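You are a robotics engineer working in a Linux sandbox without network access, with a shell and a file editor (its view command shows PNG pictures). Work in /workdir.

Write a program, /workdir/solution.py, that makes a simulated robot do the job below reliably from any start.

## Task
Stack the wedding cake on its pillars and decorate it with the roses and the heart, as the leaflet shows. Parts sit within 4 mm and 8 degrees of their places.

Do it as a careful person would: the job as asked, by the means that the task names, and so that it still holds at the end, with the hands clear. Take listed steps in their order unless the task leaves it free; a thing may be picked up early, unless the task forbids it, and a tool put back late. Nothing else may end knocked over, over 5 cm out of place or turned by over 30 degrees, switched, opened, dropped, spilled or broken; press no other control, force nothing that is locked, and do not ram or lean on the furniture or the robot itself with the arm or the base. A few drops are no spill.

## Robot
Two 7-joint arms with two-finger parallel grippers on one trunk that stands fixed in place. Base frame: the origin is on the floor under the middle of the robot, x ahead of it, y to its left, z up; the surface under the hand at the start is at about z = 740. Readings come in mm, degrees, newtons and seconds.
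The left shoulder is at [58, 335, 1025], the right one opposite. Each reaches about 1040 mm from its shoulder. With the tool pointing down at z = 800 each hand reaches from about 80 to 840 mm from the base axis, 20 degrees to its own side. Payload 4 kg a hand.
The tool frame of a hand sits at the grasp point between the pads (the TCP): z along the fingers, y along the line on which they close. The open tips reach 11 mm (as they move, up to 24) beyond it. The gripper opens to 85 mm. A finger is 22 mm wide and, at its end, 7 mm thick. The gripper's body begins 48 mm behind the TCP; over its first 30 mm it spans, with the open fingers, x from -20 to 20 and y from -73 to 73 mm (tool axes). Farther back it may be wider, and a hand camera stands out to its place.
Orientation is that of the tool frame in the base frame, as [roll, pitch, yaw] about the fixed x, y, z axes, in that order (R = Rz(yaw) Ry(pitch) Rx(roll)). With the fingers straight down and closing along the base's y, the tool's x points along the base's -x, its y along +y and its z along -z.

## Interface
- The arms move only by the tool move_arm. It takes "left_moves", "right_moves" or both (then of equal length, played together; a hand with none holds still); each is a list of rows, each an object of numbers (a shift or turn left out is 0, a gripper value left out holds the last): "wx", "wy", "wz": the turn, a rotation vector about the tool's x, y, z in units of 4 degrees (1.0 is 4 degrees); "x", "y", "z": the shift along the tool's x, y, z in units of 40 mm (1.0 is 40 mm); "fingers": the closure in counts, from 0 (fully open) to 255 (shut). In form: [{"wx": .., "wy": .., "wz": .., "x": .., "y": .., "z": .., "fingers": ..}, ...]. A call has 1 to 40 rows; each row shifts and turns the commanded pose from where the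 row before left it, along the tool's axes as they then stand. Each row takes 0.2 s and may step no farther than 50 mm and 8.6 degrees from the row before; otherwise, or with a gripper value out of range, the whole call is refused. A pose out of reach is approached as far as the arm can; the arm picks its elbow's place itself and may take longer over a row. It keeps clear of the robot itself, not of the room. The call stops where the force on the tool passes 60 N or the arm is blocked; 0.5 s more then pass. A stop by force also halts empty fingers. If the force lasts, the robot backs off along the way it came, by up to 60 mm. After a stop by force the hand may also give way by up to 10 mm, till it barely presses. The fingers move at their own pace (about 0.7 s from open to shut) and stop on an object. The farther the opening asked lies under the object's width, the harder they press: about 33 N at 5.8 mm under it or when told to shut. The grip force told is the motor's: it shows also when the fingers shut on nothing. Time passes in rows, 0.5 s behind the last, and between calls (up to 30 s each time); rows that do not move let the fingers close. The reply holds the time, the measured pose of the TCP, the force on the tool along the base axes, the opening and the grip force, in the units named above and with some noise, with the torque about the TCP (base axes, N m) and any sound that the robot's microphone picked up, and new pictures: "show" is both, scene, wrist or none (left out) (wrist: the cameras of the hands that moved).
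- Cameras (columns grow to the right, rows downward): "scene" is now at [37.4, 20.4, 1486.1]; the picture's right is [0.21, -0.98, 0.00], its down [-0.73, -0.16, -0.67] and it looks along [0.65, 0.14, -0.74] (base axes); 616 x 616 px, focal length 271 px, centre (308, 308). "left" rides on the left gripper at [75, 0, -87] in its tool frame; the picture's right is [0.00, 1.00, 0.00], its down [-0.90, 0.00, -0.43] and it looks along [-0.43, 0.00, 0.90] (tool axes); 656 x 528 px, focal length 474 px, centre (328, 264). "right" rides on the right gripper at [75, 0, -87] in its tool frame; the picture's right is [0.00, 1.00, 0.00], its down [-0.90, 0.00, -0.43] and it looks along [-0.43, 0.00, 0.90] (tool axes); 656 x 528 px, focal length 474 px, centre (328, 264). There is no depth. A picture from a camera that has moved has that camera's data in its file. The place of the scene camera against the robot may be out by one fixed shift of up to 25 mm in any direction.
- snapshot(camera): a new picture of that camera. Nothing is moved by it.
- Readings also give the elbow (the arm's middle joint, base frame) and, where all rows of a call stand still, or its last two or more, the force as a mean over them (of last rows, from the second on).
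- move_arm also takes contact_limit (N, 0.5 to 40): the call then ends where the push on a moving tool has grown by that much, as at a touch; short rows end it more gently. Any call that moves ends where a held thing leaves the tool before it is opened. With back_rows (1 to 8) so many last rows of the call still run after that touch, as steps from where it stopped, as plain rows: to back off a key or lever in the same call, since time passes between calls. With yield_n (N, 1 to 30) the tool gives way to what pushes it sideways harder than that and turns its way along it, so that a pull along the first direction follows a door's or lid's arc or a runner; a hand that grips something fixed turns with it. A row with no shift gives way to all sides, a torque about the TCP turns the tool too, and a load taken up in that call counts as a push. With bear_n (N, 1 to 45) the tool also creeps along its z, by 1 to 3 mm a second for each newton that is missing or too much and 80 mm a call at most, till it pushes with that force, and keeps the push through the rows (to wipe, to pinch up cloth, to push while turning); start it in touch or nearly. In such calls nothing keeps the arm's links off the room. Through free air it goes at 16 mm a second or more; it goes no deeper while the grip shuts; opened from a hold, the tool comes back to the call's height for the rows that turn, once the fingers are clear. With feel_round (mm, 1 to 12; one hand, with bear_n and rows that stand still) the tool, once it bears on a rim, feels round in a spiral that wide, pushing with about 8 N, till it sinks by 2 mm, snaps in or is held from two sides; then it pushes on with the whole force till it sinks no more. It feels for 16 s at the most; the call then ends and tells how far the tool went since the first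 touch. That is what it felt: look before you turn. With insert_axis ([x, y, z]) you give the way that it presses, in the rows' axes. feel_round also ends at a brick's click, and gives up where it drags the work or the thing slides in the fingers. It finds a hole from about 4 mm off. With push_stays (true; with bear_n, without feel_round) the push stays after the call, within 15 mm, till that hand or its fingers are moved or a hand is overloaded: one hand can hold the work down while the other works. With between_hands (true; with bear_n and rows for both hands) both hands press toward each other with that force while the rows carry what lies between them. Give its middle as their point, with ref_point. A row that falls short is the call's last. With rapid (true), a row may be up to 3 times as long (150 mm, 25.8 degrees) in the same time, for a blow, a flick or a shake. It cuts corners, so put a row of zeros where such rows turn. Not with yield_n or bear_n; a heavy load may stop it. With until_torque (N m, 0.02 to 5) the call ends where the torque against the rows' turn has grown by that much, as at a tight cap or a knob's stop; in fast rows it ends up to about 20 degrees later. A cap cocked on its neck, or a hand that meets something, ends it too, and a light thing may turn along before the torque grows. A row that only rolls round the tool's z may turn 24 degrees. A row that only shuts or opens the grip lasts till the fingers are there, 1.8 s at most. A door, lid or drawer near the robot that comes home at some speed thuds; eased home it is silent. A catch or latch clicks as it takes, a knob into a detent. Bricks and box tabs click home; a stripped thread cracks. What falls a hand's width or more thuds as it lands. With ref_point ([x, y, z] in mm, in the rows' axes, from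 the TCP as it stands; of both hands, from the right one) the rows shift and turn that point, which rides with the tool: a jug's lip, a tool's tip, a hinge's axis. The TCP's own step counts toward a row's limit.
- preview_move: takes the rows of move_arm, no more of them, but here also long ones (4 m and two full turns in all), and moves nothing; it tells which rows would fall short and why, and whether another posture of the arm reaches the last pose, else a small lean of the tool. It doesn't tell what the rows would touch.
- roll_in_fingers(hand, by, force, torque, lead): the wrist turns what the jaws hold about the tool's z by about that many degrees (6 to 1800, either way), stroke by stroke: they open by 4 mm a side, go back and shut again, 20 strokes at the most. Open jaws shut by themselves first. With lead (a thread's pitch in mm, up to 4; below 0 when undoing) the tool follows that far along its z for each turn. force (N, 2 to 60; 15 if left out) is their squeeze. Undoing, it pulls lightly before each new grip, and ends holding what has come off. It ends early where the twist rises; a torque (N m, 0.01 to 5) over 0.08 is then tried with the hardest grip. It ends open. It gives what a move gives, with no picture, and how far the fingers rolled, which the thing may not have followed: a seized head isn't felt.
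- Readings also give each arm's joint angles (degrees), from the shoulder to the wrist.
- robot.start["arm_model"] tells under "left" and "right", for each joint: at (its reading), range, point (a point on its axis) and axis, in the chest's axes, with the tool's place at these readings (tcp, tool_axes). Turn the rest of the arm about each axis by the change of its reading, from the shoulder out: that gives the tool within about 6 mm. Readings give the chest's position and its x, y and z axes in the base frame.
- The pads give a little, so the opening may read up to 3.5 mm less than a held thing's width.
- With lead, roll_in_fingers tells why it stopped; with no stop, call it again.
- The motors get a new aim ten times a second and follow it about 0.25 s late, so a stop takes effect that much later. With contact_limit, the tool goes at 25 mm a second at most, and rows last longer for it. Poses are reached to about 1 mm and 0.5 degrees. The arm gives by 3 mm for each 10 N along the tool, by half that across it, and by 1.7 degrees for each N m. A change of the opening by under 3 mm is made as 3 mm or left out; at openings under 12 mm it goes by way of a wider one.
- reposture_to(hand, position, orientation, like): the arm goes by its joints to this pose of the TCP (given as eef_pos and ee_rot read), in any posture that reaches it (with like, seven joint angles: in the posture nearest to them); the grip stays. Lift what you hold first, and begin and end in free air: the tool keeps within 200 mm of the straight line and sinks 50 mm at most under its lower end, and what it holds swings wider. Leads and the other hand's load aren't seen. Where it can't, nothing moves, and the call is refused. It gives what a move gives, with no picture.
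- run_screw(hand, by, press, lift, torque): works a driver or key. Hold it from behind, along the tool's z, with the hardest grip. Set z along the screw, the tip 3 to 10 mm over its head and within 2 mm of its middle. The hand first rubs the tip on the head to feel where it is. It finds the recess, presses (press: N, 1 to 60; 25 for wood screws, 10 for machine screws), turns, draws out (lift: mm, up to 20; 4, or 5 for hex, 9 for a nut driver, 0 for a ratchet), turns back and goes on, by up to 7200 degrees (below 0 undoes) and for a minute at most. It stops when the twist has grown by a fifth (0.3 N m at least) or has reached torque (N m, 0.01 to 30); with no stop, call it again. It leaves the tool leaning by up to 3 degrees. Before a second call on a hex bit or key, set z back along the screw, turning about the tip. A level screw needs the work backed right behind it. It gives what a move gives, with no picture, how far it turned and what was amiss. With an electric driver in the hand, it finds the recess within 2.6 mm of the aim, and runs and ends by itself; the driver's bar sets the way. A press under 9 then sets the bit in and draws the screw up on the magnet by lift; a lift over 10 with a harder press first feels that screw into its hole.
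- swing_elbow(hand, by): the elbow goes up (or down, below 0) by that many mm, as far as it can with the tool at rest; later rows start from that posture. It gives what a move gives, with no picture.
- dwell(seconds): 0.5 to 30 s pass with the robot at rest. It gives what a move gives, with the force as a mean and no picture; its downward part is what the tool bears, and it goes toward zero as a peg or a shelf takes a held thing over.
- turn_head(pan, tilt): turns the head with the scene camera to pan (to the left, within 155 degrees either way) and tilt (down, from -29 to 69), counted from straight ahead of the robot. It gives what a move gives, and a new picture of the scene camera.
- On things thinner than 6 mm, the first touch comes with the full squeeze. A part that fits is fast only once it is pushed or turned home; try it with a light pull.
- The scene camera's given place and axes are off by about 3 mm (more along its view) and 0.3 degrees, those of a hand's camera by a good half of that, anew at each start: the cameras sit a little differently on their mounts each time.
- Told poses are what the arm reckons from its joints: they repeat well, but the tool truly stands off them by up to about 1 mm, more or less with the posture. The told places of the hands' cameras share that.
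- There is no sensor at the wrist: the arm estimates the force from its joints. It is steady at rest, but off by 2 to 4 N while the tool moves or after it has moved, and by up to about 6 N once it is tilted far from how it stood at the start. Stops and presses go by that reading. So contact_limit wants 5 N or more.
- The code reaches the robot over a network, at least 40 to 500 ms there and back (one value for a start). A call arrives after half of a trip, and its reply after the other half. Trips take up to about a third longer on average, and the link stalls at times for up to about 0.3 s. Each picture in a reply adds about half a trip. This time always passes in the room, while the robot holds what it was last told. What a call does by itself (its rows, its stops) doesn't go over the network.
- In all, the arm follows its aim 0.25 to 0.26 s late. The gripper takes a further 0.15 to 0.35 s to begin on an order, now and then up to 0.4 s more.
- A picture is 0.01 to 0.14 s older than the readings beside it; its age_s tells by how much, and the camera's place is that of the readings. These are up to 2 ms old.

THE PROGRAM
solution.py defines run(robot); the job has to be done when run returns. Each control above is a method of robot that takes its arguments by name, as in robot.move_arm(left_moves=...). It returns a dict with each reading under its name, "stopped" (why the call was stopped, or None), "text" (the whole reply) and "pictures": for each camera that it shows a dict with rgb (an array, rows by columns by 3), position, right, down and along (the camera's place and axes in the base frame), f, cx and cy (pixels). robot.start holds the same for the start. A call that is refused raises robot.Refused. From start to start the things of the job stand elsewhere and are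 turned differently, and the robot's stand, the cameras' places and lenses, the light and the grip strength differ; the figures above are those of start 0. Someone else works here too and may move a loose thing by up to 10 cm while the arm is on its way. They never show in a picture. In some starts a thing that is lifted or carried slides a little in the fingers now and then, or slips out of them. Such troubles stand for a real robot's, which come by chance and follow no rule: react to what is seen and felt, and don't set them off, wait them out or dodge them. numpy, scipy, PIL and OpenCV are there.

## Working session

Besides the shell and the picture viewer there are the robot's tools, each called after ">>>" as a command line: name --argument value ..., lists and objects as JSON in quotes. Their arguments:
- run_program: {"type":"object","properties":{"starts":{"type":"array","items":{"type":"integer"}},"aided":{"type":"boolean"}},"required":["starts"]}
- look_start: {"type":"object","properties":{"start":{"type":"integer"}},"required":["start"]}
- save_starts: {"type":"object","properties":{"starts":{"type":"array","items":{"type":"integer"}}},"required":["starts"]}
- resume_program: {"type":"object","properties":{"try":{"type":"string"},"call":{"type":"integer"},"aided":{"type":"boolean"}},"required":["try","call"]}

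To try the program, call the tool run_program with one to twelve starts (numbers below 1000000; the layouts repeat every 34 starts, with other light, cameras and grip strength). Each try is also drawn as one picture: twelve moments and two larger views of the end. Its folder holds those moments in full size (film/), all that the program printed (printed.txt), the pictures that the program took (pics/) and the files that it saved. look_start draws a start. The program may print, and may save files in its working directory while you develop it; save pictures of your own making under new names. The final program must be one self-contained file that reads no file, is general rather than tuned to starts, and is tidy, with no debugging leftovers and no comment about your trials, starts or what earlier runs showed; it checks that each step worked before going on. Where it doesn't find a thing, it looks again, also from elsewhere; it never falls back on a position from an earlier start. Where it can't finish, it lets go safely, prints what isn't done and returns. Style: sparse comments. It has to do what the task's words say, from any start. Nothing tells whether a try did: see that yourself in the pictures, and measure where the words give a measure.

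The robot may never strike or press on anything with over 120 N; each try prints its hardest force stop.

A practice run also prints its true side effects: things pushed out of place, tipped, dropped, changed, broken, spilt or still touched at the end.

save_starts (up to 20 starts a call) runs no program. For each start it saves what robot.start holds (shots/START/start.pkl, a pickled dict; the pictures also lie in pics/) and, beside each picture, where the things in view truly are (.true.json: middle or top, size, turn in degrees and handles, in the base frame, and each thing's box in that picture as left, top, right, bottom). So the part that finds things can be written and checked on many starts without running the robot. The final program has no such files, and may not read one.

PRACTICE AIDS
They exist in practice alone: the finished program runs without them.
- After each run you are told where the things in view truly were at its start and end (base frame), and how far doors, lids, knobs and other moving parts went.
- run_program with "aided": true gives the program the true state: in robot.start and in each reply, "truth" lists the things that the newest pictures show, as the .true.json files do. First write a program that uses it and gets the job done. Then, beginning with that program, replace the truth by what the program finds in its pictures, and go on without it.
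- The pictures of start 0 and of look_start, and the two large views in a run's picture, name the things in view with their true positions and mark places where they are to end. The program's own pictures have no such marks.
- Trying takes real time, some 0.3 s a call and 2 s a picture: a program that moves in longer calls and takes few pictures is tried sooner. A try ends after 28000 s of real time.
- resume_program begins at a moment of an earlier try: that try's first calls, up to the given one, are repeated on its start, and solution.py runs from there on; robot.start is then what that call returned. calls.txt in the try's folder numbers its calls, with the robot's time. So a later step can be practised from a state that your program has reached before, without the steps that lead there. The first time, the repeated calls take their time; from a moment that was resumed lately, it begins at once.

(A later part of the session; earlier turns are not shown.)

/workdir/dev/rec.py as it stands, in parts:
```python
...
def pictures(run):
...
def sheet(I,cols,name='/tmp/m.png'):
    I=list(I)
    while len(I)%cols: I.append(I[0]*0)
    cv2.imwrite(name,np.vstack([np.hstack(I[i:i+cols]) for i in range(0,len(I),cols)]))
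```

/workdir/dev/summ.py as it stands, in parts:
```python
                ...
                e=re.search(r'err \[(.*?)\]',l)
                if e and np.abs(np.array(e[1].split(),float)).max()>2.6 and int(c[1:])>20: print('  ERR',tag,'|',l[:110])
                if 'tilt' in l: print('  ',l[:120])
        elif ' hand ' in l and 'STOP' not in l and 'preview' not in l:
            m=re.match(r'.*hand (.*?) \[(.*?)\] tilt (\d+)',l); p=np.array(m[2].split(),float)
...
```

>>> run_program --starts '[12,13,18,39,41,42]' --aided true

```text
start 12: the program ran to its end; ended at 452 s after 384 calls; force stops 0; side effects: none; picture: runs/025_start12/film.png
truly, at the start (base frame, mm): bottom cake tier middle [653.0, 181.0, 781.0], turned -85.0 degrees; middle cake tier middle [521.0, 420.0, 773.0], turned -100.0 degrees; small cake tier middle [693.0, 363.0, 769.0], turned -96.0 degrees; long pillar middle [659.0, -59.0, 802.0], turned -114.0 degrees; short pillar middle [612.0, -38.0, 796.0], turned -114.0 degrees; sugar rose middle [517.0, 4.0, 781.0], turned -114.0 degrees; long pillar middle [639.0, -105.0, 802.0], turned -114.0 degrees; short pillar middle [591.0, -84.0, 796.0], turned -114.0 degrees; sugar rose middle [496.0, -41.0, 781.0], turned -114.0 degrees; long pillar middle [619.0, -151.0, 802.0], turned -114.0 degrees; short pillar middle [571.0, -129.0, 796.0], turned -114.0 degrees; sugar rose middle [476.0, -87.0, 781.0], turned -114.0 degrees; long pillar middle [598.0, -196.0, 802.0], turned -114.0 degrees; short pillar middle [551.0, -175.0, 796.0], turned -114.0 degrees; sugar rose middle [456.0, -133.0, 781.0], turned -114.0 degrees; large sugar rose middle [554.0, -40.0, 783.0], turned -114.0 degrees
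truly, at the end (base frame, mm): bottom cake tier middle [653.0, 181.0, 781.0], turned -85.0 degrees; middle cake tier middle [521.0, 420.0, 773.0], turned -100.0 degrees; small cake tier middle [693.0, 363.0, 769.0], turned -96.0 degrees; long pillar middle [691.0, 147.0, 843.0], turned -87.0 degrees; short pillar middle [610.0, -39.0, 796.0], turned -107.0 degrees; sugar rose middle [584.0, 176.0, 821.0], turned -94.0 degrees; long pillar middle [685.0, 219.0, 843.0], turned -67.0 degrees; short pillar middle [591.0, -84.0, 796.0], turned -114.0 degrees; sugar rose middle [647.0, 250.0, 821.0], turned -136.0 degrees; long pillar middle [620.0, 142.0, 843.0], turned -91.0 degrees; short pillar middle [571.0, -130.0, 796.0], turned -114.0 degrees; sugar rose middle [658.0, 111.0, 821.0], turned -139.0 degrees; long pillar middle [512.0, -88.0, 792.0], turned 53.0 degrees; short pillar middle [550.0, -175.0, 796.0], turned -114.0 degrees; sugar rose middle [722.0, 186.0, 821.0], turned -133.0 degrees; large sugar rose middle [652.0, 181.0, 823.0], turned -90.0 degrees
Trying again: the left hand did not get there (stopped in row 7 (left hand): the held thing left the tool; the commanded pose is now the measured one).
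Trying again: the long pillar is lost.
Trying again: the long pillar is lost.
Trying again: the long pillar is lost.
Trying again: the long pillar is lost.
Trying again: the long pillar is lost.
Stopped: the long pillar is lost. Not done: the long pillars, the middle tier, the short pillars, the small tier, the heart.
trace bottom tier -36,36

start 13: the program ran to its end; ended at 700 s after 504 calls; force stops 0; side effects: none; picture: runs/025_start13/film.png
truly, at the start (base frame, mm): bottom cake tier middle [587.0, 195.0, 781.0], turned -95.0 degrees; middle cake tier middle [540.0, 441.0, 773.0], turned -77.0 degrees; small cake tier middle [708.0, 383.0, 769.0], turned -105.0 degrees; long pillar middle [648.0, -13.0, 802.0], turned -71.0 degrees; short pillar middle [599.0, -30.0, 796.0], turned -71.0 degrees; sugar rose middle [501.0, -65.0, 781.0], turned -71.0 degrees; long pillar middle [665.0, -60.0, 802.0], turned -71.0 degrees; short pillar middle [616.0, -78.0, 796.0], turned -71.0 degrees; sugar rose middle [518.0, -112.0, 781.0], turned -71.0 degrees; long pillar middle [682.0, -107.0, 802.0], turned -71.0 degrees; short pillar middle [633.0, -125.0, 796.0], turned -71.0 degrees; sugar rose middle [534.0, -159.0, 781.0], turned -71.0 degrees; long pillar middle [698.0, -155.0, 802.0], turned -71.0 degrees; short pillar middle [649.0, -172.0, 796.0], turned -71.0 degrees; sugar rose middle [551.0, -207.0, 781.0], turned -71.0 degrees; large sugar rose middle [559.0, -71.0, 783.0], turned -71.0 degrees
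truly, at the end (base frame, mm): bottom cake tier middle [587.0, 195.0, 781.0], turned -95.0 degrees; middle cake tier middle [586.0, 195.0, 920.0], turned -95.0 degrees; small cake tier middle [587.0, 195.0, 1027.0], turned -95.0 degrees; short pillar middle [605.0, 173.0, 967.0], turned -54.0 degrees; sugar rose middle [582.0, 126.0, 821.0], turned -49.0 degrees; long pillar middle [548.0, 163.0, 842.0], turned -95.0 degrees; short pillar middle [568.0, 217.0, 967.0], turned -115.0 degrees; long pillar middle [554.0, 235.0, 842.0], turned -71.0 degrees; short pillar middle [563.0, 177.0, 967.0], turned -83.0 degrees; sugar rose middle [518.0, 201.0, 821.0], turned -52.0 degrees; heart topper middle [587.0, 195.0, 1071.0], turned -95.0 degrees; gingerbread fence middle [585.0, 659.0, 774.0], turned -90.0 degrees; striped candy stick middle [535.0, 695.0, 770.0], turned -90.0 degrees; lower tree half middle [630.0, 653.0, 781.0], turned -90.0 degrees; spacer ring middle [580.0, -465.0, 745.0], turned -90.0 degrees; ribbed ring middle [580.0, -375.0, 747.0], turned -90.0 degrees
insert small tier 0,0

start 18: the program ran to its end; ended at 839 s after 673 calls; force stops 0; side effects: none; picture: runs/025_start18/film.png
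truly, at the start (base frame, mm): bottom cake tier middle [609.0, 189.0, 781.0], turned -82.0 degrees; middle cake tier middle [489.0, 416.0, 773.0], turned -101.0 degrees; small cake tier middle [667.0, 444.0, 769.0], turned -61.0 degrees; long pillar middle [607.0, -38.0, 802.0], turned -106.0 degrees; short pillar middle [557.0, -24.0, 796.0], turned -106.0 degrees; sugar rose middle [457.0, 5.0, 781.0], turned -106.0 degrees; long pillar middle [593.0, -86.0, 802.0], turned -106.0 degrees; short pillar middle [543.0, -72.0, 796.0], turned -106.0 degrees; sugar rose middle [443.0, -43.0, 781.0], turned -106.0 degrees; long pillar middle [579.0, -134.0, 802.0], turned -106.0 degrees; short pillar middle [529.0, -120.0, 796.0], turned -106.0 degrees; sugar rose middle [429.0, -91.0, 781.0], turned -106.0 degrees; long pillar middle [565.0, -182.0, 802.0], turned -106.0 degrees; short pillar middle [515.0, -168.0, 796.0], turned -106.0 degrees; sugar rose middle [415.0, -139.0, 781.0], turned -106.0 degrees; large sugar rose middle [500.0, -33.0, 783.0], turned -106.0 degrees
truly, at the end (base frame, mm): bottom cake tier middle [609.0, 189.0, 781.0], turned -82.0 degrees; middle cake tier middle [610.0, 190.0, 920.0], turned -83.0 degrees; small cake tier middle [610.0, 189.0, 1027.0], turned -83.0 degrees; sugar rose middle [540.0, 180.0, 821.0], turned -84.0 degrees; long pillar middle [578.0, 149.0, 842.0], turned -85.0 degrees; sugar rose middle [599.0, 259.0, 821.0], turned -125.0 degrees; long pillar middle [569.0, 220.0, 842.0], turned -95.0 degrees; short pillar middle [586.0, 208.0, 967.0], turned -117.0 degrees; sugar rose middle [618.0, 120.0, 821.0], turned -139.0 degrees; short pillar middle [591.0, 166.0, 967.0], turned -88.0 degrees; heart topper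 middle [630.0, 181.0, 1059.0], turned -106.0 degrees; gingerbread fence middle [585.0, 659.0, 774.0], turned -90.0 degrees; striped candy stick middle [535.0, 695.0, 770.0], turned -90.0 degrees; lower tree half middle [630.0, 653.0, 781.0], turned -90.0 degrees; spacer ring middle [580.0, -465.0, 745.0], turned -90.0 degrees; ribbed ring middle [580.0, -375.0, 747.0], turned -90.0 degrees
Trying again: the heart does not go into its hole.
Trying again: the heart is not seen in its hole.
Trying again: the heart is lost.
Trying again: the heart is lost.
Trying again: the heart is lost.
Trying again: the heart is lost.
Stopped: the heart is lost. Not done: the heart.
trace small tier 0,0

start 39: the program ran to its end; ended at 744 s after 497 calls; force stops 0; side effects: none; picture: runs/025_start39/film.png
truly, at the start (base frame, mm): bottom cake tier middle [654.0, 169.0, 781.0], turned -89.0 degrees; middle cake tier middle [541.0, 410.0, 773.0], turned -97.0 degrees; small cake tier middle [714.0, 353.0, 769.0], turned -90.0 degrees; long pillar middle [663.0, -20.0, 802.0], turned -93.0 degrees; short pillar middle [611.0, -18.0, 796.0], turned -93.0 degrees; sugar rose middle [508.0, -13.0, 781.0], turned -93.0 degrees; long pillar middle [661.0, -70.0, 802.0], turned -93.0 degrees; short pillar middle [609.0, -68.0, 796.0], turned -93.0 degrees; sugar rose middle [505.0, -63.0, 781.0], turned -93.0 degrees; long pillar middle [659.0, -120.0, 802.0], turned -93.0 degrees; short pillar middle [607.0, -118.0, 796.0], turned -93.0 degrees; sugar rose middle [503.0, -113.0, 781.0], turned -93.0 degrees; long pillar middle [656.0, -170.0, 802.0], turned -93.0 degrees; short pillar middle [604.0, -168.0, 796.0], turned -93.0 degrees; sugar rose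 middle [501.0, -163.0, 781.0], turned -93.0 degrees; large sugar rose middle [558.0, -41.0, 783.0], turned -93.0 degrees
truly, at the end (base frame, mm): bottom cake tier middle [654.0, 169.0, 781.0], turned -89.0 degrees; middle cake tier middle [655.0, 169.0, 920.0], turned -90.0 degrees; small cake tier middle [655.0, 168.0, 1027.0], turned -90.0 degrees; sugar rose middle [655.0, 99.0, 821.0], turned -66.0 degrees; long pillar middle [619.0, 132.0, 842.0], turned -84.0 degrees; short pillar middle [634.0, 189.0, 967.0], turned -116.0 degrees; sugar rose middle [653.0, 239.0, 821.0], turned -56.0 degrees; long pillar middle [618.0, 205.0, 842.0], turned -88.0 degrees; short pillar middle [634.0, 147.0, 967.0], turned -84.0 degrees; sugar rose middle [583.0, 169.0, 821.0], turned -61.0 degrees; heart topper middle [655.0, 168.0, 1071.0], turned -89.0 degrees; gingerbread fence middle [585.0, 659.0, 774.0], turned -90.0 degrees; striped candy stick middle [535.0, 695.0, 770.0], turned -90.0 degrees; lower tree half middle [630.0, 653.0, 781.0], turned -90.0 degrees; spacer ring middle [580.0, -465.0, 745.0], turned -90.0 degrees; ribbed ring middle [580.0, -375.0, 747.0], turned -90.0 degrees
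insert small tier 0,0

start 41: the program ran to its end; ended at 787 s after 498 calls; force stops 0; side effects: none; picture: runs/025_start41/film.png
truly, at the start (base frame, mm): bottom cake tier middle [656.0, 178.0, 781.0], turned -85.0 degrees; middle cake tier middle [568.0, 445.0, 773.0], turned -107.0 degrees; small cake tier middle [719.0, 429.0, 769.0], turned -92.0 degrees; long pillar middle [701.0, -37.0, 802.0], turned -99.0 degrees; short pillar middle [649.0, -29.0, 796.0], turned -99.0 degrees; sugar rose middle [546.0, -13.0, 781.0], turned -99.0 degrees; long pillar middle [693.0, -86.0, 802.0], turned -99.0 degrees; short pillar middle [642.0, -78.0, 796.0], turned -99.0 degrees; sugar rose middle [539.0, -63.0, 781.0], turned -99.0 degrees; long pillar middle [685.0, -136.0, 802.0], turned -99.0 degrees; short pillar middle [634.0, -128.0, 796.0], turned -99.0 degrees; sugar rose middle [531.0, -112.0, 781.0], turned -99.0 degrees; long pillar middle [678.0, -185.0, 802.0], turned -99.0 degrees; short pillar middle [626.0, -177.0, 796.0], turned -99.0 degrees; sugar rose middle [524.0, -161.0, 781.0], turned -99.0 degrees; large sugar rose middle [594.0, -46.0, 783.0], turned -99.0 degrees
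truly, at the end (base frame, mm): bottom cake tier middle [656.0, 178.0, 781.0], turned -85.0 degrees; middle cake tier middle [656.0, 178.0, 920.0], turned -86.0 degrees; small cake tier middle [656.0, 179.0, 1027.0], turned -86.0 degrees; sugar rose middle [662.0, 109.0, 821.0], turned -75.0 degrees; long pillar middle [623.0, 139.0, 842.0], turned -89.0 degrees; short pillar middle [634.0, 197.0, 967.0], turned -115.0 degrees; sugar rose middle [651.0, 248.0, 821.0], turned -57.0 degrees; long pillar middle [617.0, 211.0, 842.0], turned -88.0 degrees; short pillar middle [637.0, 156.0, 967.0], turned -84.0 degrees; sugar rose middle [587.0, 173.0, 821.0], turned -69.0 degrees; heart topper middle [657.0, 178.0, 1071.0], turned -86.0 degrees; gingerbread fence middle [585.0, 659.0, 774.0], turned -90.0 degrees; striped candy stick middle [535.0, 695.0, 770.0], turned -90.0 degrees; lower tree half middle [630.0, 653.0, 781.0], turned -90.0 degrees; spacer ring middle [580.0, -465.0, 745.0], turned -90.0 degrees; ribbed ring middle [580.0, -375.0, 747.0], turned -90.0 degrees
insert small tier 0,0

start 42: the program ran to its end; ended at 864 s after 679 calls; force stops 0; side effects: none; picture: runs/025_start42/film.png
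truly, at the start (base frame, mm): bottom cake tier middle [589.0, 174.0, 781.0], turned -92.0 degrees; middle cake tier middle [488.0, 408.0, 773.0], turned -72.0 degrees; small cake tier middle [681.0, 369.0, 769.0], turned -103.0 degrees; long pillar middle [591.0, -7.0, 802.0], turned -92.0 degrees; short pillar middle [539.0, -6.0, 796.0], turned -92.0 degrees; sugar rose middle [435.0, -3.0, 781.0], turned -92.0 degrees; long pillar middle [590.0, -57.0, 802.0], turned -92.0 degrees; short pillar middle [538.0, -56.0, 796.0], turned -92.0 degrees; sugar rose middle [434.0, -53.0, 781.0], turned -92.0 degrees; long pillar middle [588.0, -107.0, 802.0], turned -92.0 degrees; short pillar middle [536.0, -106.0, 796.0], turned -92.0 degrees; sugar rose middle [432.0, -102.0, 781.0], turned -92.0 degrees; long pillar middle [586.0, -157.0, 802.0], turned -92.0 degrees; short pillar middle [534.0, -156.0, 796.0], turned -92.0 degrees; sugar rose middle [431.0, -152.0, 781.0], turned -92.0 degrees; large sugar rose middle [486.0, -29.0, 783.0], turned -92.0 degrees
truly, at the end (base frame, mm): bottom cake tier middle [589.0, 174.0, 781.0], turned -92.0 degrees; middle cake tier middle [589.0, 175.0, 920.0], turned -91.0 degrees; small cake tier middle [271.0, -21.0, 769.0], turned -20.0 degrees; short pillar middle [610.0, 154.0, 967.0], turned -78.0 degrees; long pillar middle [552.0, 139.0, 842.0], turned -90.0 degrees; short pillar middle [611.0, 196.0, 967.0], turned -74.0 degrees; sugar rose middle [587.0, 104.0, 821.0], turned -68.0 degrees; long pillar middle [554.0, 211.0, 842.0], turned -90.0 degrees; short pillar middle [569.0, 197.0, 967.0], turned -118.0 degrees; sugar rose middle [591.0, 244.0, 821.0], turned -49.0 degrees; short pillar middle [568.0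, 155.0, 967.0], turned -86.0 degrees; sugar rose middle [519.0, 176.0, 821.0], turned -55.0 degrees; heart topper middle [483.0, -129.0, 796.0], turned -92.0 degrees; gingerbread fence middle [585.0, 659.0, 774.0], turned -90.0 degrees; striped candy stick middle [535.0, 695.0, 770.0], turned -90.0 degrees; lower tree half middle [630.0, 653.0, 781.0], turned -90.0 degrees
Trying again: the left hand did not get there (stopped in row 29 (left hand): the held thing left the tool; the commanded pose is now the measured one).
Trying again: the small tier is not to be seen.
Trying again: the small tier is not to be seen.
Trying again: the small tier is not to be seen.
Trying again: the small tier is not to be seen.
Trying again: the small tier is not to be seen.
Stopped: the small tier is not to be seen. Not done: the small tier, the heart.
stack_small
```

```bash
cd /workdir; python3 dev/summ.py runs/025_start* | cut -c1-220
```

```text
# runs/025_start12
    | [c3 t6] mount [2.1 0.2 1. ]
  ERR take large rose | [c27 t29]  upd rack rrrrr [558.2 -98.8 740.1] -24.3 err [ 0.7 -2.9]
  ERR take large rose | [c37 t41]  upd rack drrr [558.4 -98.6 740.1] -24.3 err [ 0.8 -2.7]
  ERR take rose | [c79 t89]  upd rack drrrd [557.9 -98.8 740.3] -24.1 err [ 0.4 -2.9]
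  ERR take rose | [c105 t118]  upd rack drrdd [557.9 -98.6 740.4] -24.1 err [ 0.4 -2.7]
  SLIDE insert bottom tier 0,70 [-0.2  0.6 32.6] | [c119 t133]    hand sugar rose [ 1.5  1.3 32.1] tilt 0 yaw -137.0 at [557.0, 249.0, 900.0] w 26.3 22.0
  ERR take long pillar | [c157 t178]  upd rack ddddd [557.9 -98.9 740.5] -24.1 err [ 0.5 -3. ]
  ERR take long pillar | [c160 t180]  upd rack  [557.9 -98.9 740.5] -24.1 err [ 0.5 -3. ]
  ERR take long pillar | [c183 t213]  upd rack ddddd [557.6 -99.  740.4] -24.2 err [ 0.3 -2.7]
  ERR take long pillar | [c209 t248]  upd rack ddddd [557.4 -99.  740.5] -24.2 err [ 0.1 -2.7]
  ERR take long pillar | [c235 t284]  upd rack ddddddd [557.8 -99.2 740.7] -24.4 err [ 0.4 -2.9]
   insert bottom tier -36,36 | [c248 t300] STOP stopped in row 7 (left hand): the held thing left the tool; the commanded pose is now the measured one F [0.1, -2.7, -0.1] w 9.2
   insert bottom tier -36,36 | [c248 t300] SOUND heard thudTraceback (most recent call last):
  File "/workdir/dev/summ.py", line 19, in <module>
    m=re.match(r'.*hand (.*?) \[(.*?)\] tilt (\d+)',l); p=np.array(m[2].split(),float)
                                                                   ~^^^
TypeError: 'NoneType' object is not subscriptable
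```

```bash
cd /workdir; cat dev/rec.py; grep -n "" runs/025_start12/dev.txt | sed -n '/insert bottom tier -36,36/,$p' | head -30 | cut -c1-200; grep -B12 -A6 "STOP.*left the tool" runs/025_start12/dev.txt | cut -c1-200; echo; sed -n '/stack_small/,$p' runs/025_start42/dev.txt | head -40 | cut -c1-200
```

```text
from vm import *
import pickle,glob,json,os
np.set_printoptions(precision=2,suppress=True,linewidth=170)
def pictures(run):
    L=pickle.load(open(run+'/log.pkl','rb')); fs=sorted(glob.glob(run+'/pics/*_left.png'),key=lambda f:int(os.path.basename(f).split('_')[0]))
    E=[e for e in L if 'left' in e['cam']]
    fs=fs[len(fs)-len(E):]; st=None; k=0; out=[]
    for e in L:
        if 'left_eef_pos' in e['reply']: st=e['reply']
        if 'left' in e['cam']:
            out.append(dict(n=e['n'],tag=e['tag'],cam=e['cam']['left'],file=fs[k],state=st,truth=e['reply'].get('truth'),mount=Pose(*e['mount']),extra=e.get('extra'))); k+=1
    return out
def pic(e): return dict(e['cam'],rgb=cv2.imread(e['file'])[:,:,::-1].copy())
def startpic(run):
    s=run.rstrip('/').split('start')[-1]; f=f'/workdir/shots/{s}/start.pkl'
    return pickle.load(open(f,'rb'))['pictures']['left'] if os.path.exists(f) else pickle.load(open(run+'/start.pkl','rb'))
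def sheet(I,cols,name='/tmp/m.png'):
    I=list(I)
    while len(I)%cols: I.append(I[0]*0)
    cv2.imwrite(name,np.vstack([np.hstack(I[i:i+cols]) for i in range(0,len(I),cols)]))
108:[c246 t298] == insert bottom tier -36,36
109:[c248 t300] STOP stopped in row 7 (left hand): the held thing left the tool; the commanded pose is now the measured one F [0.1, -2.7, -0.1] w 9.2
110:[c248 t300] SOUND heard thud
111:[c248 t300] PRINT Trying again: the left hand did not get there (stopped in row 7 (left hand): the held thing left the tool; the commanded pose is now the measured one).
112:[c252 t308] == trace bottom tier -36,36
113:[c270 t324] PRINT Trying again: the long pillar is lost.
114:[c274 t332] == trace bottom tier -36,36
115:[c292 t348] PRINT Trying again: the long pillar is lost.
116:[c296 t356] == trace bottom tier -36,36
117:[c314 t371] PRINT Trying again: the long pillar is lost.
118:[c318 t380] == trace bottom tier -36,36
119:[c336 t395] PRINT Trying again: the long pillar is lost.
120:[c340 t404] == trace bottom tier -36,36
121:[c358 t419] PRINT Trying again: the long pillar is lost.
122:[c362 t428] == trace bottom tier -36,36
123:[c380 t443] PRINT Stopped: the long pillar is lost. Not done: the long pillars, the middle tier, the short pillars, the small tier, the heart.
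124:[c384 t452] PRINT trace bottom tier -36,36
125:[c384 t452] cpu 21.071515850999997
[c220 t263] == insert bottom tier -36,-36
[c223 t267]    hand long pillar [ 5.3  1.1 25.3] tilt 0 yaw -92.0 at [530.0, 149.0, 929.0] w 14.8 23.5
[c223 t267]  upd bottom tier gggrrrrrd [654.5 178.4 740.3] 4.5 err [ 1.5 -2.6  0.3] yaw -0.5 
[c226 t270]    hand long pillar [ 5.8  1.3 25.1] tilt 0 yaw -92.0 at [620.0, 141.0, 894.0] w 14.8 23.2
[c226 t270]  upd bottom tier grrrrdd [654.4 179.1 740.3] 4.5 err [ 1.4 -1.9  0.3] yaw -0.5 
[c232 t282] == take long pillar
[c235 t284]  upd rack ddddddd [557.8 -99.2 740.7] -24.4 err [ 0.4 -2.9] 
[c238 t286]  upd rack dd [558.3 -98.5 740. ] -24.2 err [ 0.9 -2.1] 
[c245 t298]    hand long pillar [ 5.6  0.8 25.3] tilt 0 yaw -114.0 at [570.0, -186.0, 904.0] w 14.8 23.1
[c245 t298]  upd rack dd [558.3 -98.6 740. ] -24.2 err [ 1.  -2.3] 
[c246 t298]    hand long pillar [ 5.6  0.8 25.3] tilt 0 yaw -114.0 at [570.0, -186.0, 904.0] w 14.8 23.1
[c246 t298] == insert bottom tier -36,36
[c248 t300] STOP stopped in row 7 (left hand): the held thing left the tool; the commanded pose is now the measured one F [0.1, -2.7, -0.1] w 9.2
[c248 t300] SOUND heard thud
[c248 t300] PRINT Trying again: the left hand did not get there (stopped in row 7 (left hand): the held thing left the tool; the commanded pose is now the measured one).
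[c252 t308] == trace bottom tier -36,36
[c270 t324] PRINT Trying again: the long pillar is lost.
[c274 t332] == trace bottom tier -36,36
[c292 t348] PRINT Trying again: the long pillar is lost.

[c434 t591] == stack_small 
[c437 t593]  upd middle tier gg [590.5 175.9 887.1] -0.7 err [1.5 0.9 0.1] yaw 0.3 
[c440 t596]  upd small tier gd [682.3 369.8 740.1] -12.3 err [1.3 0.8 0.1] yaw 0.7 
[c443 t598]  upd small tier ggd [682.5 369.8 740.1] -12.5 err [1.5 0.8 0.1] yaw 0.5 
[c445 t601]  upd small tier gd [682.4 369.8 740.1] -12.2 err [1.4 0.8 0.1] yaw 0.8 
[c449 t608]    hand small cake tier [-25.1  -0.9  10. ] tilt 0 yaw -103.0 at [681.0, 369.0, 769.0] w 85.1 0.1
[c456 t620]    hand small cake tier [-3.6 -1.4 -8.5] tilt 0 yaw -103.0 at [682.0, 369.0, 794.0] w 74.8 1.0
[c458 t627] STOP stopped in row 29 (left hand): the held thing left the tool; the commanded pose is now the measured one F [-2.6, -4.2, -1.3] w 74.8
[c459 t627]    hand small cake tier [ 2.4 -0.7 -5.9] tilt 15 yaw -97.0 at [594.0, 264.0, 1090.0] w 74.8 1.6
[c459 t627] PRINT Trying again: the left hand did not get there (stopped in row 29 (left hand): the held thing left the tool; the commanded pose is now the measured one).
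[c463 t633] == stack_small 
[c466 t636]    hand small cake tier [ 1.6 -0.5 -5.7] tilt 15 yaw -124.0 at [547.0, 184.0, 1108.0] w 74.8 0.7
[c466 t636]  upd middle tier gg [590.7 176.2 887.1] -0.5 err [1.7 1.2 0.1] yaw 0.5 
[c469 t638]    hand small cake tier [ 1.7 -0.3 -6.5] tilt 15 yaw -104.0 at [653.0, 366.0, 932.0] w 74.8 1.8
[c469 t638]  upd small tier  [682.4 369.8 740.1] -12.2 err [  29.4    3.8 -149.9] yaw 1.8 
[c472 t641]    hand small cake tier [ 3.   0.2 -5.7] tilt 15 yaw -79.0 at [657.0, 353.0, 930.0] w 74.8 1.1
[c472 t641]  upd small tier  [682.4 369.8 740.1] -12.2 err [  25.4   16.8 -148.9] yaw -23.2 
[c475 t643]    hand small cake tier [ 2.6 -0.  -5.8] tilt 15 yaw -54.0 at [666.0, 344.0, 931.0] w 74.8 0.4
[c475 t643]  upd small tier  [682.4 369.8 740.1] -12.2 err [  16.4   25.8 -148.9] yaw -48.2 
[c478 t646]    hand small cake tier [ 2.3 -0.5 -5.5] tilt 11 yaw -104.0 at [594.0, 356.0, 1068.0] w 74.8 0.7
[c478 t646]  upd small tier  [682.4 369.8 740.1] -12.2 err [  88.4   13.8 -289.9] yaw 1.8 
[c481 t649]    hand small cake tier [ 2.2 -0.2 -5.8] tilt 11 yaw -148.0 at [450.0, -12.0, 1080.0] w 74.8 1.4
[c481 t649]  upd small tier  None  
[c484 t653]    hand small cake tier [ 1.9 -0.6 -6.2] tilt 11 yaw -98.0 at [467.0, 396.0, 1077.0] w 74.8 1.1
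[c484 t653]  upd small tier  None  
[c487 t655]    hand small cake tier [ 2.1  0.3 -5.5] tilt 10 yaw -101.0 at [584.0, 381.0, 1077.0] w 74.8 1.2
[c487 t655]  upd small tier  None  
[c490 t657]    hand small cake tier [ 1.7 -0.3 -5.5] tilt 11 yaw -124.0 at [503.0, 199.0, 1077.0] w 74.8 0.8
[c490 t657]  upd small tier  None  
[c493 t661]  upd small tier  None  
[c496 t664]  upd small tier  None  
[c499 t667]  upd small tier  None  
[c502 t670]  upd small tier  None  
[c505 t673]  upd small tier  None  
[c505 t673] PRINT Trying again: the small tier is not to be seen.
[c509 t680] == stack_small 
[c512 t683]  upd middle tier gg [590.5 176.1 887.2] -0.9 err [1.5 1.1 0.2] yaw 0.1 
[c515 t686]  upd small tier  None  
[c518 t689]  upd small tier  None  
[c521 t692]  upd small tier  None  
```

```bash
cd /workdir; sed -i "s/elif ' hand ' in l and 'STOP' not in l and 'preview' not in l:/elif ']    hand ' in l:/" dev/summ.py; sed -i "s/\.max()>2.6 and/.max()>3.2 and/" dev/summ.py; python3 dev/summ.py runs/025_start{13,39,41} | cut -c1-200; sed -n '/== take heart/,$p' runs/025_start18/dev.txt | head -70 | cut -c1-200
```

```text
# runs/025_start13
    | [c3 t7] mount [-0.4  0.2  2.1]
  MOVED c24  small [705.1 383.4 740. ] [707.6 391.3 740. ]
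  ERR  | [c24 t26]  upd small tier g [707.6 391.3 740. ] -0.0 err [-0.4  8.3  0. ] yaw 15.0
  MOVED c27  small [707.6 391.3 740. ] [706.6 383.8 740. ]
   take long pillar | [c171 t199] REFIT long pillar [ 1.8 -0.  -1.3] pitch [-0.  0. -0.]
  SLIDE insert bottom tier 36,-36 [ 3.2 -0.9 26.9] | [c174 t202]    hand long pillar [ 4.5 -1.4 28.3] tilt 0 yaw -99.0 at [532.0, 179.0, 929.0] w 14.8 21.7
   take long pillar | [c197 t235] REFIT long pillar [ 2.   0.  -1.4] pitch [-0.  -0.2 -0. ]
   take long pillar | [c223 t271] REFIT long pillar [ 2.4 -0.  -1.3] pitch [ 0.  -0.4  0. ]
   take long pillar | [c249 t307] REFIT long pillar [ 2.2  0.  -1.4] pitch [-0.  0. -0.]
  TILT [c307 t402]    hand middle cake tier [-3.6 15.9 50.7] tilt 4 yaw -81.0 at [372.0, 376.0, 941.0] w 85.1 0.1
   [c330 t461]  upd middle tier gggddddggdddd [585.3 196.3 886. ] -4.8 err [-0.7  1.3 -1. ] yaw 0.2 tilt 0.7
   take short pillar | [c396 t547] REFIT short pillar [ 2.   0.  -0.7] pitch [0.  0.1 0. ]
  SLIDE insert middle tier -21,-21 [-3.  -0.9 22.2] | [c402 t554]    hand short pillar [-2.5 -0.9 24.3] tilt 0 yaw -83.0 at [562.0, 176.0, 1011.0] w 11.5 18.7
  SLIDE insert middle tier -21,21 [-3.3 -1.5 21.3] | [c425 t587]    hand short pillar [-3.7 -0.8 23.3] tilt 0 yaw -121.0 at [478.0, 233.0, 1046.0] w 12.1 20.9
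   [c474 t657]  upd small tier ggdgd [585.9 196.8 997.2] -5.2 err [-1.1  1.8 -0.8] yaw 0.8 tilt 1.2
   insert small tier 0,0 | [c504 t700] PRINT insert small tier 0,0
   insert small tier 0,0 | [c504 t700] cpu 34.983341185
# runs/025_start39
    | [c3 t7] mount [ 3.8  1.3 -2.8]
  TILT [c304 t440]    hand middle cake tier [-1.  15.4 50.6] tilt 3 yaw -97.0 at [430.0, 362.0, 941.0] w 85.3 0.3
   [c327 t488]  upd middle tier ggddddggdddd [654.2 168.2 887.3] 0.1 err [-0.8 -0.8  0.3] yaw 0.1 tilt 0.2
   stack_small | [c452 t673] STOP stopped in row 5 (left hand): the held thing left the tool; the commanded pose is now the measured one F [0.4, 0.9, -1.6] w 74.9
  TILT [c453 t673]    hand small cake tier [-2.3 -0.2 -6.4] tilt 8 yaw -90.0 at [712.0, 353.0, 784.0] w 74.9 1.5
  TILT [c456 t682]    hand small cake tier [-1.3  0.2 -6.6] tilt 9 yaw -90.0 at [652.0, 169.0, 1054.0] w 74.9 0.7
   [c467 t698]  upd small tier ggdgd [654.3 168.3 998.1] 0.6 err [-0.7  0.3  0.1] yaw 0.6 tilt 0.3
   insert small tier 0,0 | [c497 t744] PRINT insert small tier 0,0
   insert small tier 0,0 | [c497 t744] cpu 40.352484765999996
# runs/025_start41
    | [c3 t5] mount [-0.9 -0.9 -0. ]
  TILT [c304 t465]    hand middle cake tier [-1.1 15.9 49.3] tilt 4 yaw -110.0 at [441.0, 343.0, 941.0] w 85.1 0.2
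  TILT [c307 t476]    hand middle cake tier [-2.1 15.3 51. ] tilt 5 yaw -86.0 at [654.0, 178.0, 939.0] w 85.1 0.3
   [c327 t515]  upd middle tier ggddddggdddd [657.2 178.  886.4] 4.4 err [ 1.2 -0.  -0.6] yaw 0.4 tilt 0.2
   stack_small | [c450 t706] STOP stopped in row 1 (left hand): the held thing left the tool; the commanded pose is now the measured one F [-2.2, 1.8, 0.5] w 75.2
   [c468 t738]  upd small tier ggdgd [657.5 179.1 997.4] 3.7 err [ 1.5  0.1 -0.6] yaw -0.3 tilt 0.6
   insert small tier 0,0 | [c498 t786] PRINT insert small tier 0,0
   insert small tier 0,0 | [c498 t786] cpu 37.294027467
[c501 t652] == take heart
[c504 t655]  upd rack ddddddddddddd [511.  -89.3 740.2] -16.3  
[c507 t657]  upd rack ddddddd [511.  -89.  740.5] -16.2  
[c514 t668]  upd rack dddddddddd [511.3 -89.1 740.3] -16.3  
[c515 t668] == insert small tier 0,0
[c518 t672] REFIT heart [-3.  -0.   1.6] pitch [-0.  -1.6 -0. ]
[c518 t672]  upd small tier gd [609.4 189.6 998.2] 7.7 err [ 0.4 -0.4  0.2] yaw -0.3 
[c521 t675]  upd small tier gd [609.2 189.9 998.1] 7.2 err [ 0.2 -0.1  0.1] yaw -0.8 
[c524 t681] STOP stopped in row 4 (left hand): the force on the tool changed by as much as was asked; the commanded pose now li F [-1.3, 0.7, 2.0] w 41.2
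[c528 t684] REFIT heart [20.1 -0.   3.5] pitch [-0.  18.9  0. ]
[c528 t684]  upd small tier gd [609.6 189.3 998.1] 7.1 err [-0.4 -0.7  0.1] yaw -0.9 
[c531 t687] REFIT heart [-16.6  -0.    2. ] pitch [  0.  -15.3  -0. ]
[c531 t687]  upd small tier gd [609.6 189.3 998.1] 7.2 err [-0.4 -0.7  0.1] yaw -0.8 
[c534 t689] REFIT heart [-29.   0.   8.] pitch [  0.  -23.7  -0. ]
[c534 t689]  upd small tier gd [609.3 189.3 998.1] 7.1 err [-0.7 -0.7  0.1] yaw -0.9 
[c534 t689] PRINT Trying again: the heart does not go into its hole.
[c538 t698] == insert small tier 0,0
[c541 t701] REFIT heart [2.9 0.  0.2] pitch [-0.   1.9 -0. ]
[c541 t701]  upd small tier g [609.  189.4 998. ] 7.1 err [-1.  -0.6  0. ] yaw -0.9 
[c544 t704] REFIT heart [ 2.1 -0.   0.2] pitch [-0.   1.9  0. ]
[c544 t704]  upd small tier d [610.1 189.3 998.3] 7.1 err [ 0.1 -0.7  0.3] yaw -0.9 
[c547 t706] REFIT heart [-10.7   0.    0.3] pitch [ 0.  -8.2  0. ]
[c547 t706]  upd small tier d [610.  189.  998.1] 7.1 err [ 0.  -1.   0.1] yaw -0.9 
[c550 t708] REFIT heart [11.8 -0.   1.3] pitch [ 0.  10.2  0. ]
[c550 t708]  upd small tier d [610.2 189.7 998.1] 7.1 err [ 0.2 -0.3  0.1] yaw -0.9 
[c553 t710]  upd small tier d [610.4 189.2 998.1] 7.1 err [ 0.4 -0.8  0.1] yaw -0.9 
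[c559 t721] PRINT Trying again: the heart is not seen in its hole.
[c563 t729] == trace small tier 0,0
[c581 t743] PRINT Trying again: the heart is lost.
[c585 t751] == trace small tier 0,0
[c603 t765] PRINT Trying again: the heart is lost.
[c607 t773] == trace small tier 0,0
[c625 t787] PRINT Trying again: the heart is lost.
[c629 t795] == trace small tier 0,0
[c647 t809] PRINT Trying again: the heart is lost.
[c651 t817] == trace small tier 0,0
[c669 t831] PRINT Stopped: the heart is lost. Not done: the heart.
[c673 t839] PRINT trace small tier 0,0
[c673 t839] cpu 45.484196495999996
```

```bash
cd /workdir/dev; python3 - <<'E'
from rec import *
P=pictures('../runs/025_start18')
E=[e for e in P if 'heart' in e['tag'] or 'small tier 0' in e['tag']]
I=[]
for e in E[2:18]:
    im=cv2.imread(e['file']); im=cv2.resize(im,None,fx=.7,fy=.7,interpolation=cv2.INTER_AREA); cv2.putText(im,str(e['n']),(5,20),0,.7,(0,0,255),2); I.append(im)
sheet(I,4)
E
```

```text
(no output)
```

View /tmp/m.png

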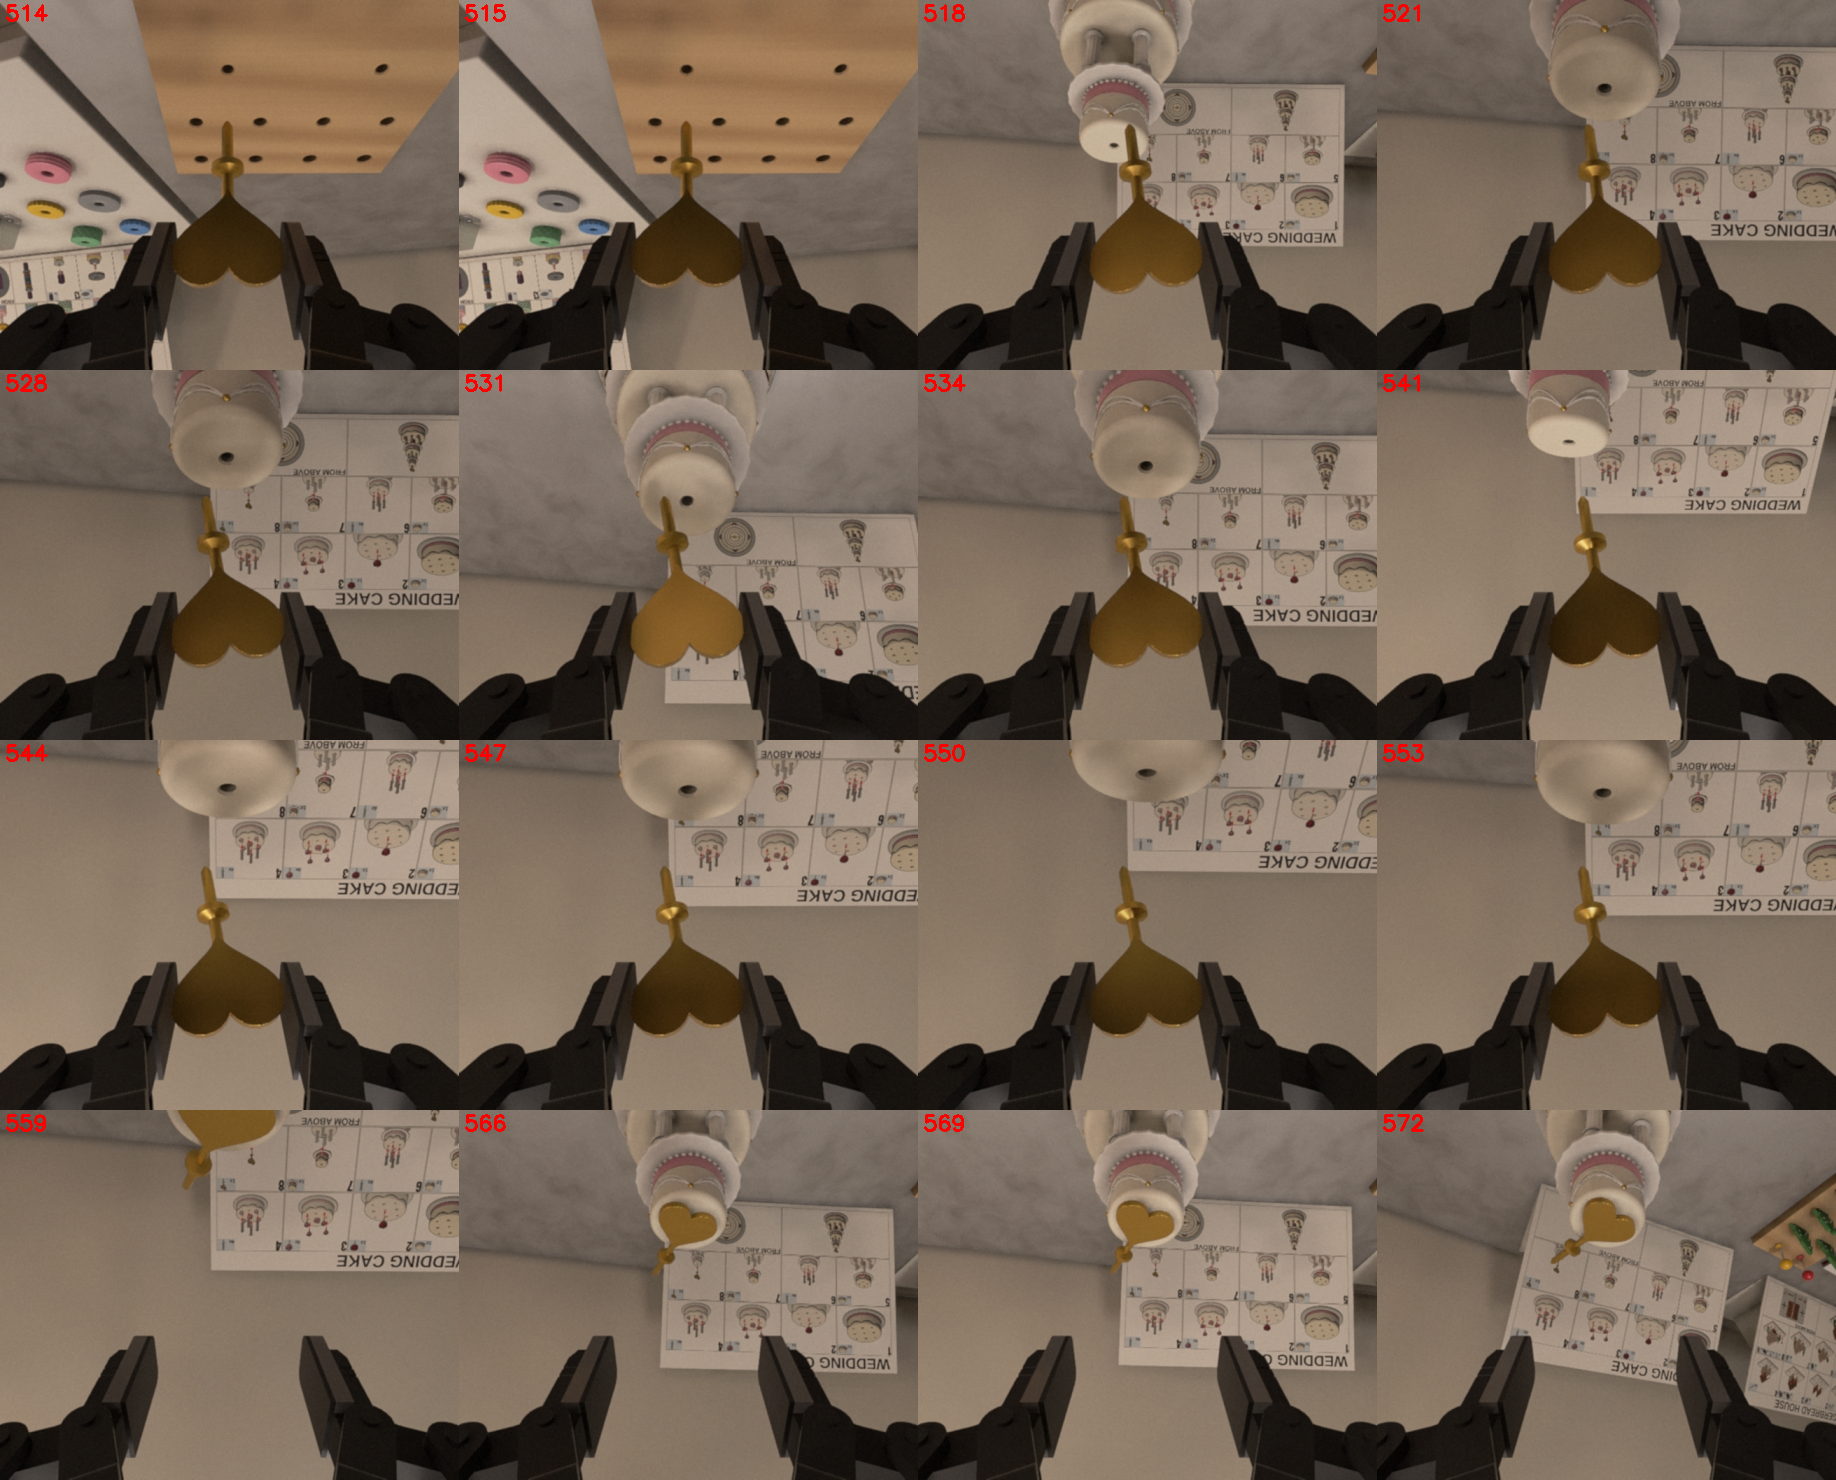

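```bash
cd /workdir; ls runs | tr '\n' ' '; ls runs/025_start42 runs/003*; grep -ril "dent" runs/*/*.txt runs/*/*.json 2>/dev/null | head; cd dev; python3 - <<'E'
from rec import *
I=[]
for run,ns in (('../runs/025_start42',(445,447,449,456,459,466)),('../runs/025_start39',(445,453,456))):
  for e in pictures(run):
    if e['n'] in ns or (run[-2:]=='39' and 444<e['n']<460):
        im=cv2.imread(e['file']); im=cv2.resize(im,None,fx=.7,fy=.7,interpolation=cv2.INTER_AREA); cv2.putText(im,run[-2:]+' '+str(e['n']),(5,20),0,.7,(0,0,255),2); I.append(im)
sheet(I,4)
E
```

```text
002_start1 003_start0 004_start0 005_start0 006_start0 007_start0 008_start0 009_start0 010_start0 011_start0 012_start0 013_start0 014_start0 015_start0 016_start0 017_start0 018_start0 019_start1 019_start2 019_start3 019_start4 020_start10 020_start11 020_start12 020_start5 020_start6 020_start7 020_start8 020_start9 021_start13 021_start14 021_start15 021_start16 021_start17 021_start18 021_start19 021_start34 021_start35 021_start36 021_start37 021_start38 022_start12 022_start13 022_start18 022_start36 023_start12 023_start18 023_start36 024_start12 024_start18 024_start39 024_start40 025_start12 025_start13 025_start18 025_start39 025_start41 025_start42 runs/003_start0:
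calls.txt
film
film.png
leaf0.pkl
leaf0.png
leaf1.pkl
leaf1.png
pics
printed.txt
rack0.pkl
rack0.png
rack1.pkl
rack1.png
solution.py

runs/025_start42:
calls.txt
dev.txt
film
film.png
log.pkl
pics
printed.txt
solution.py
```

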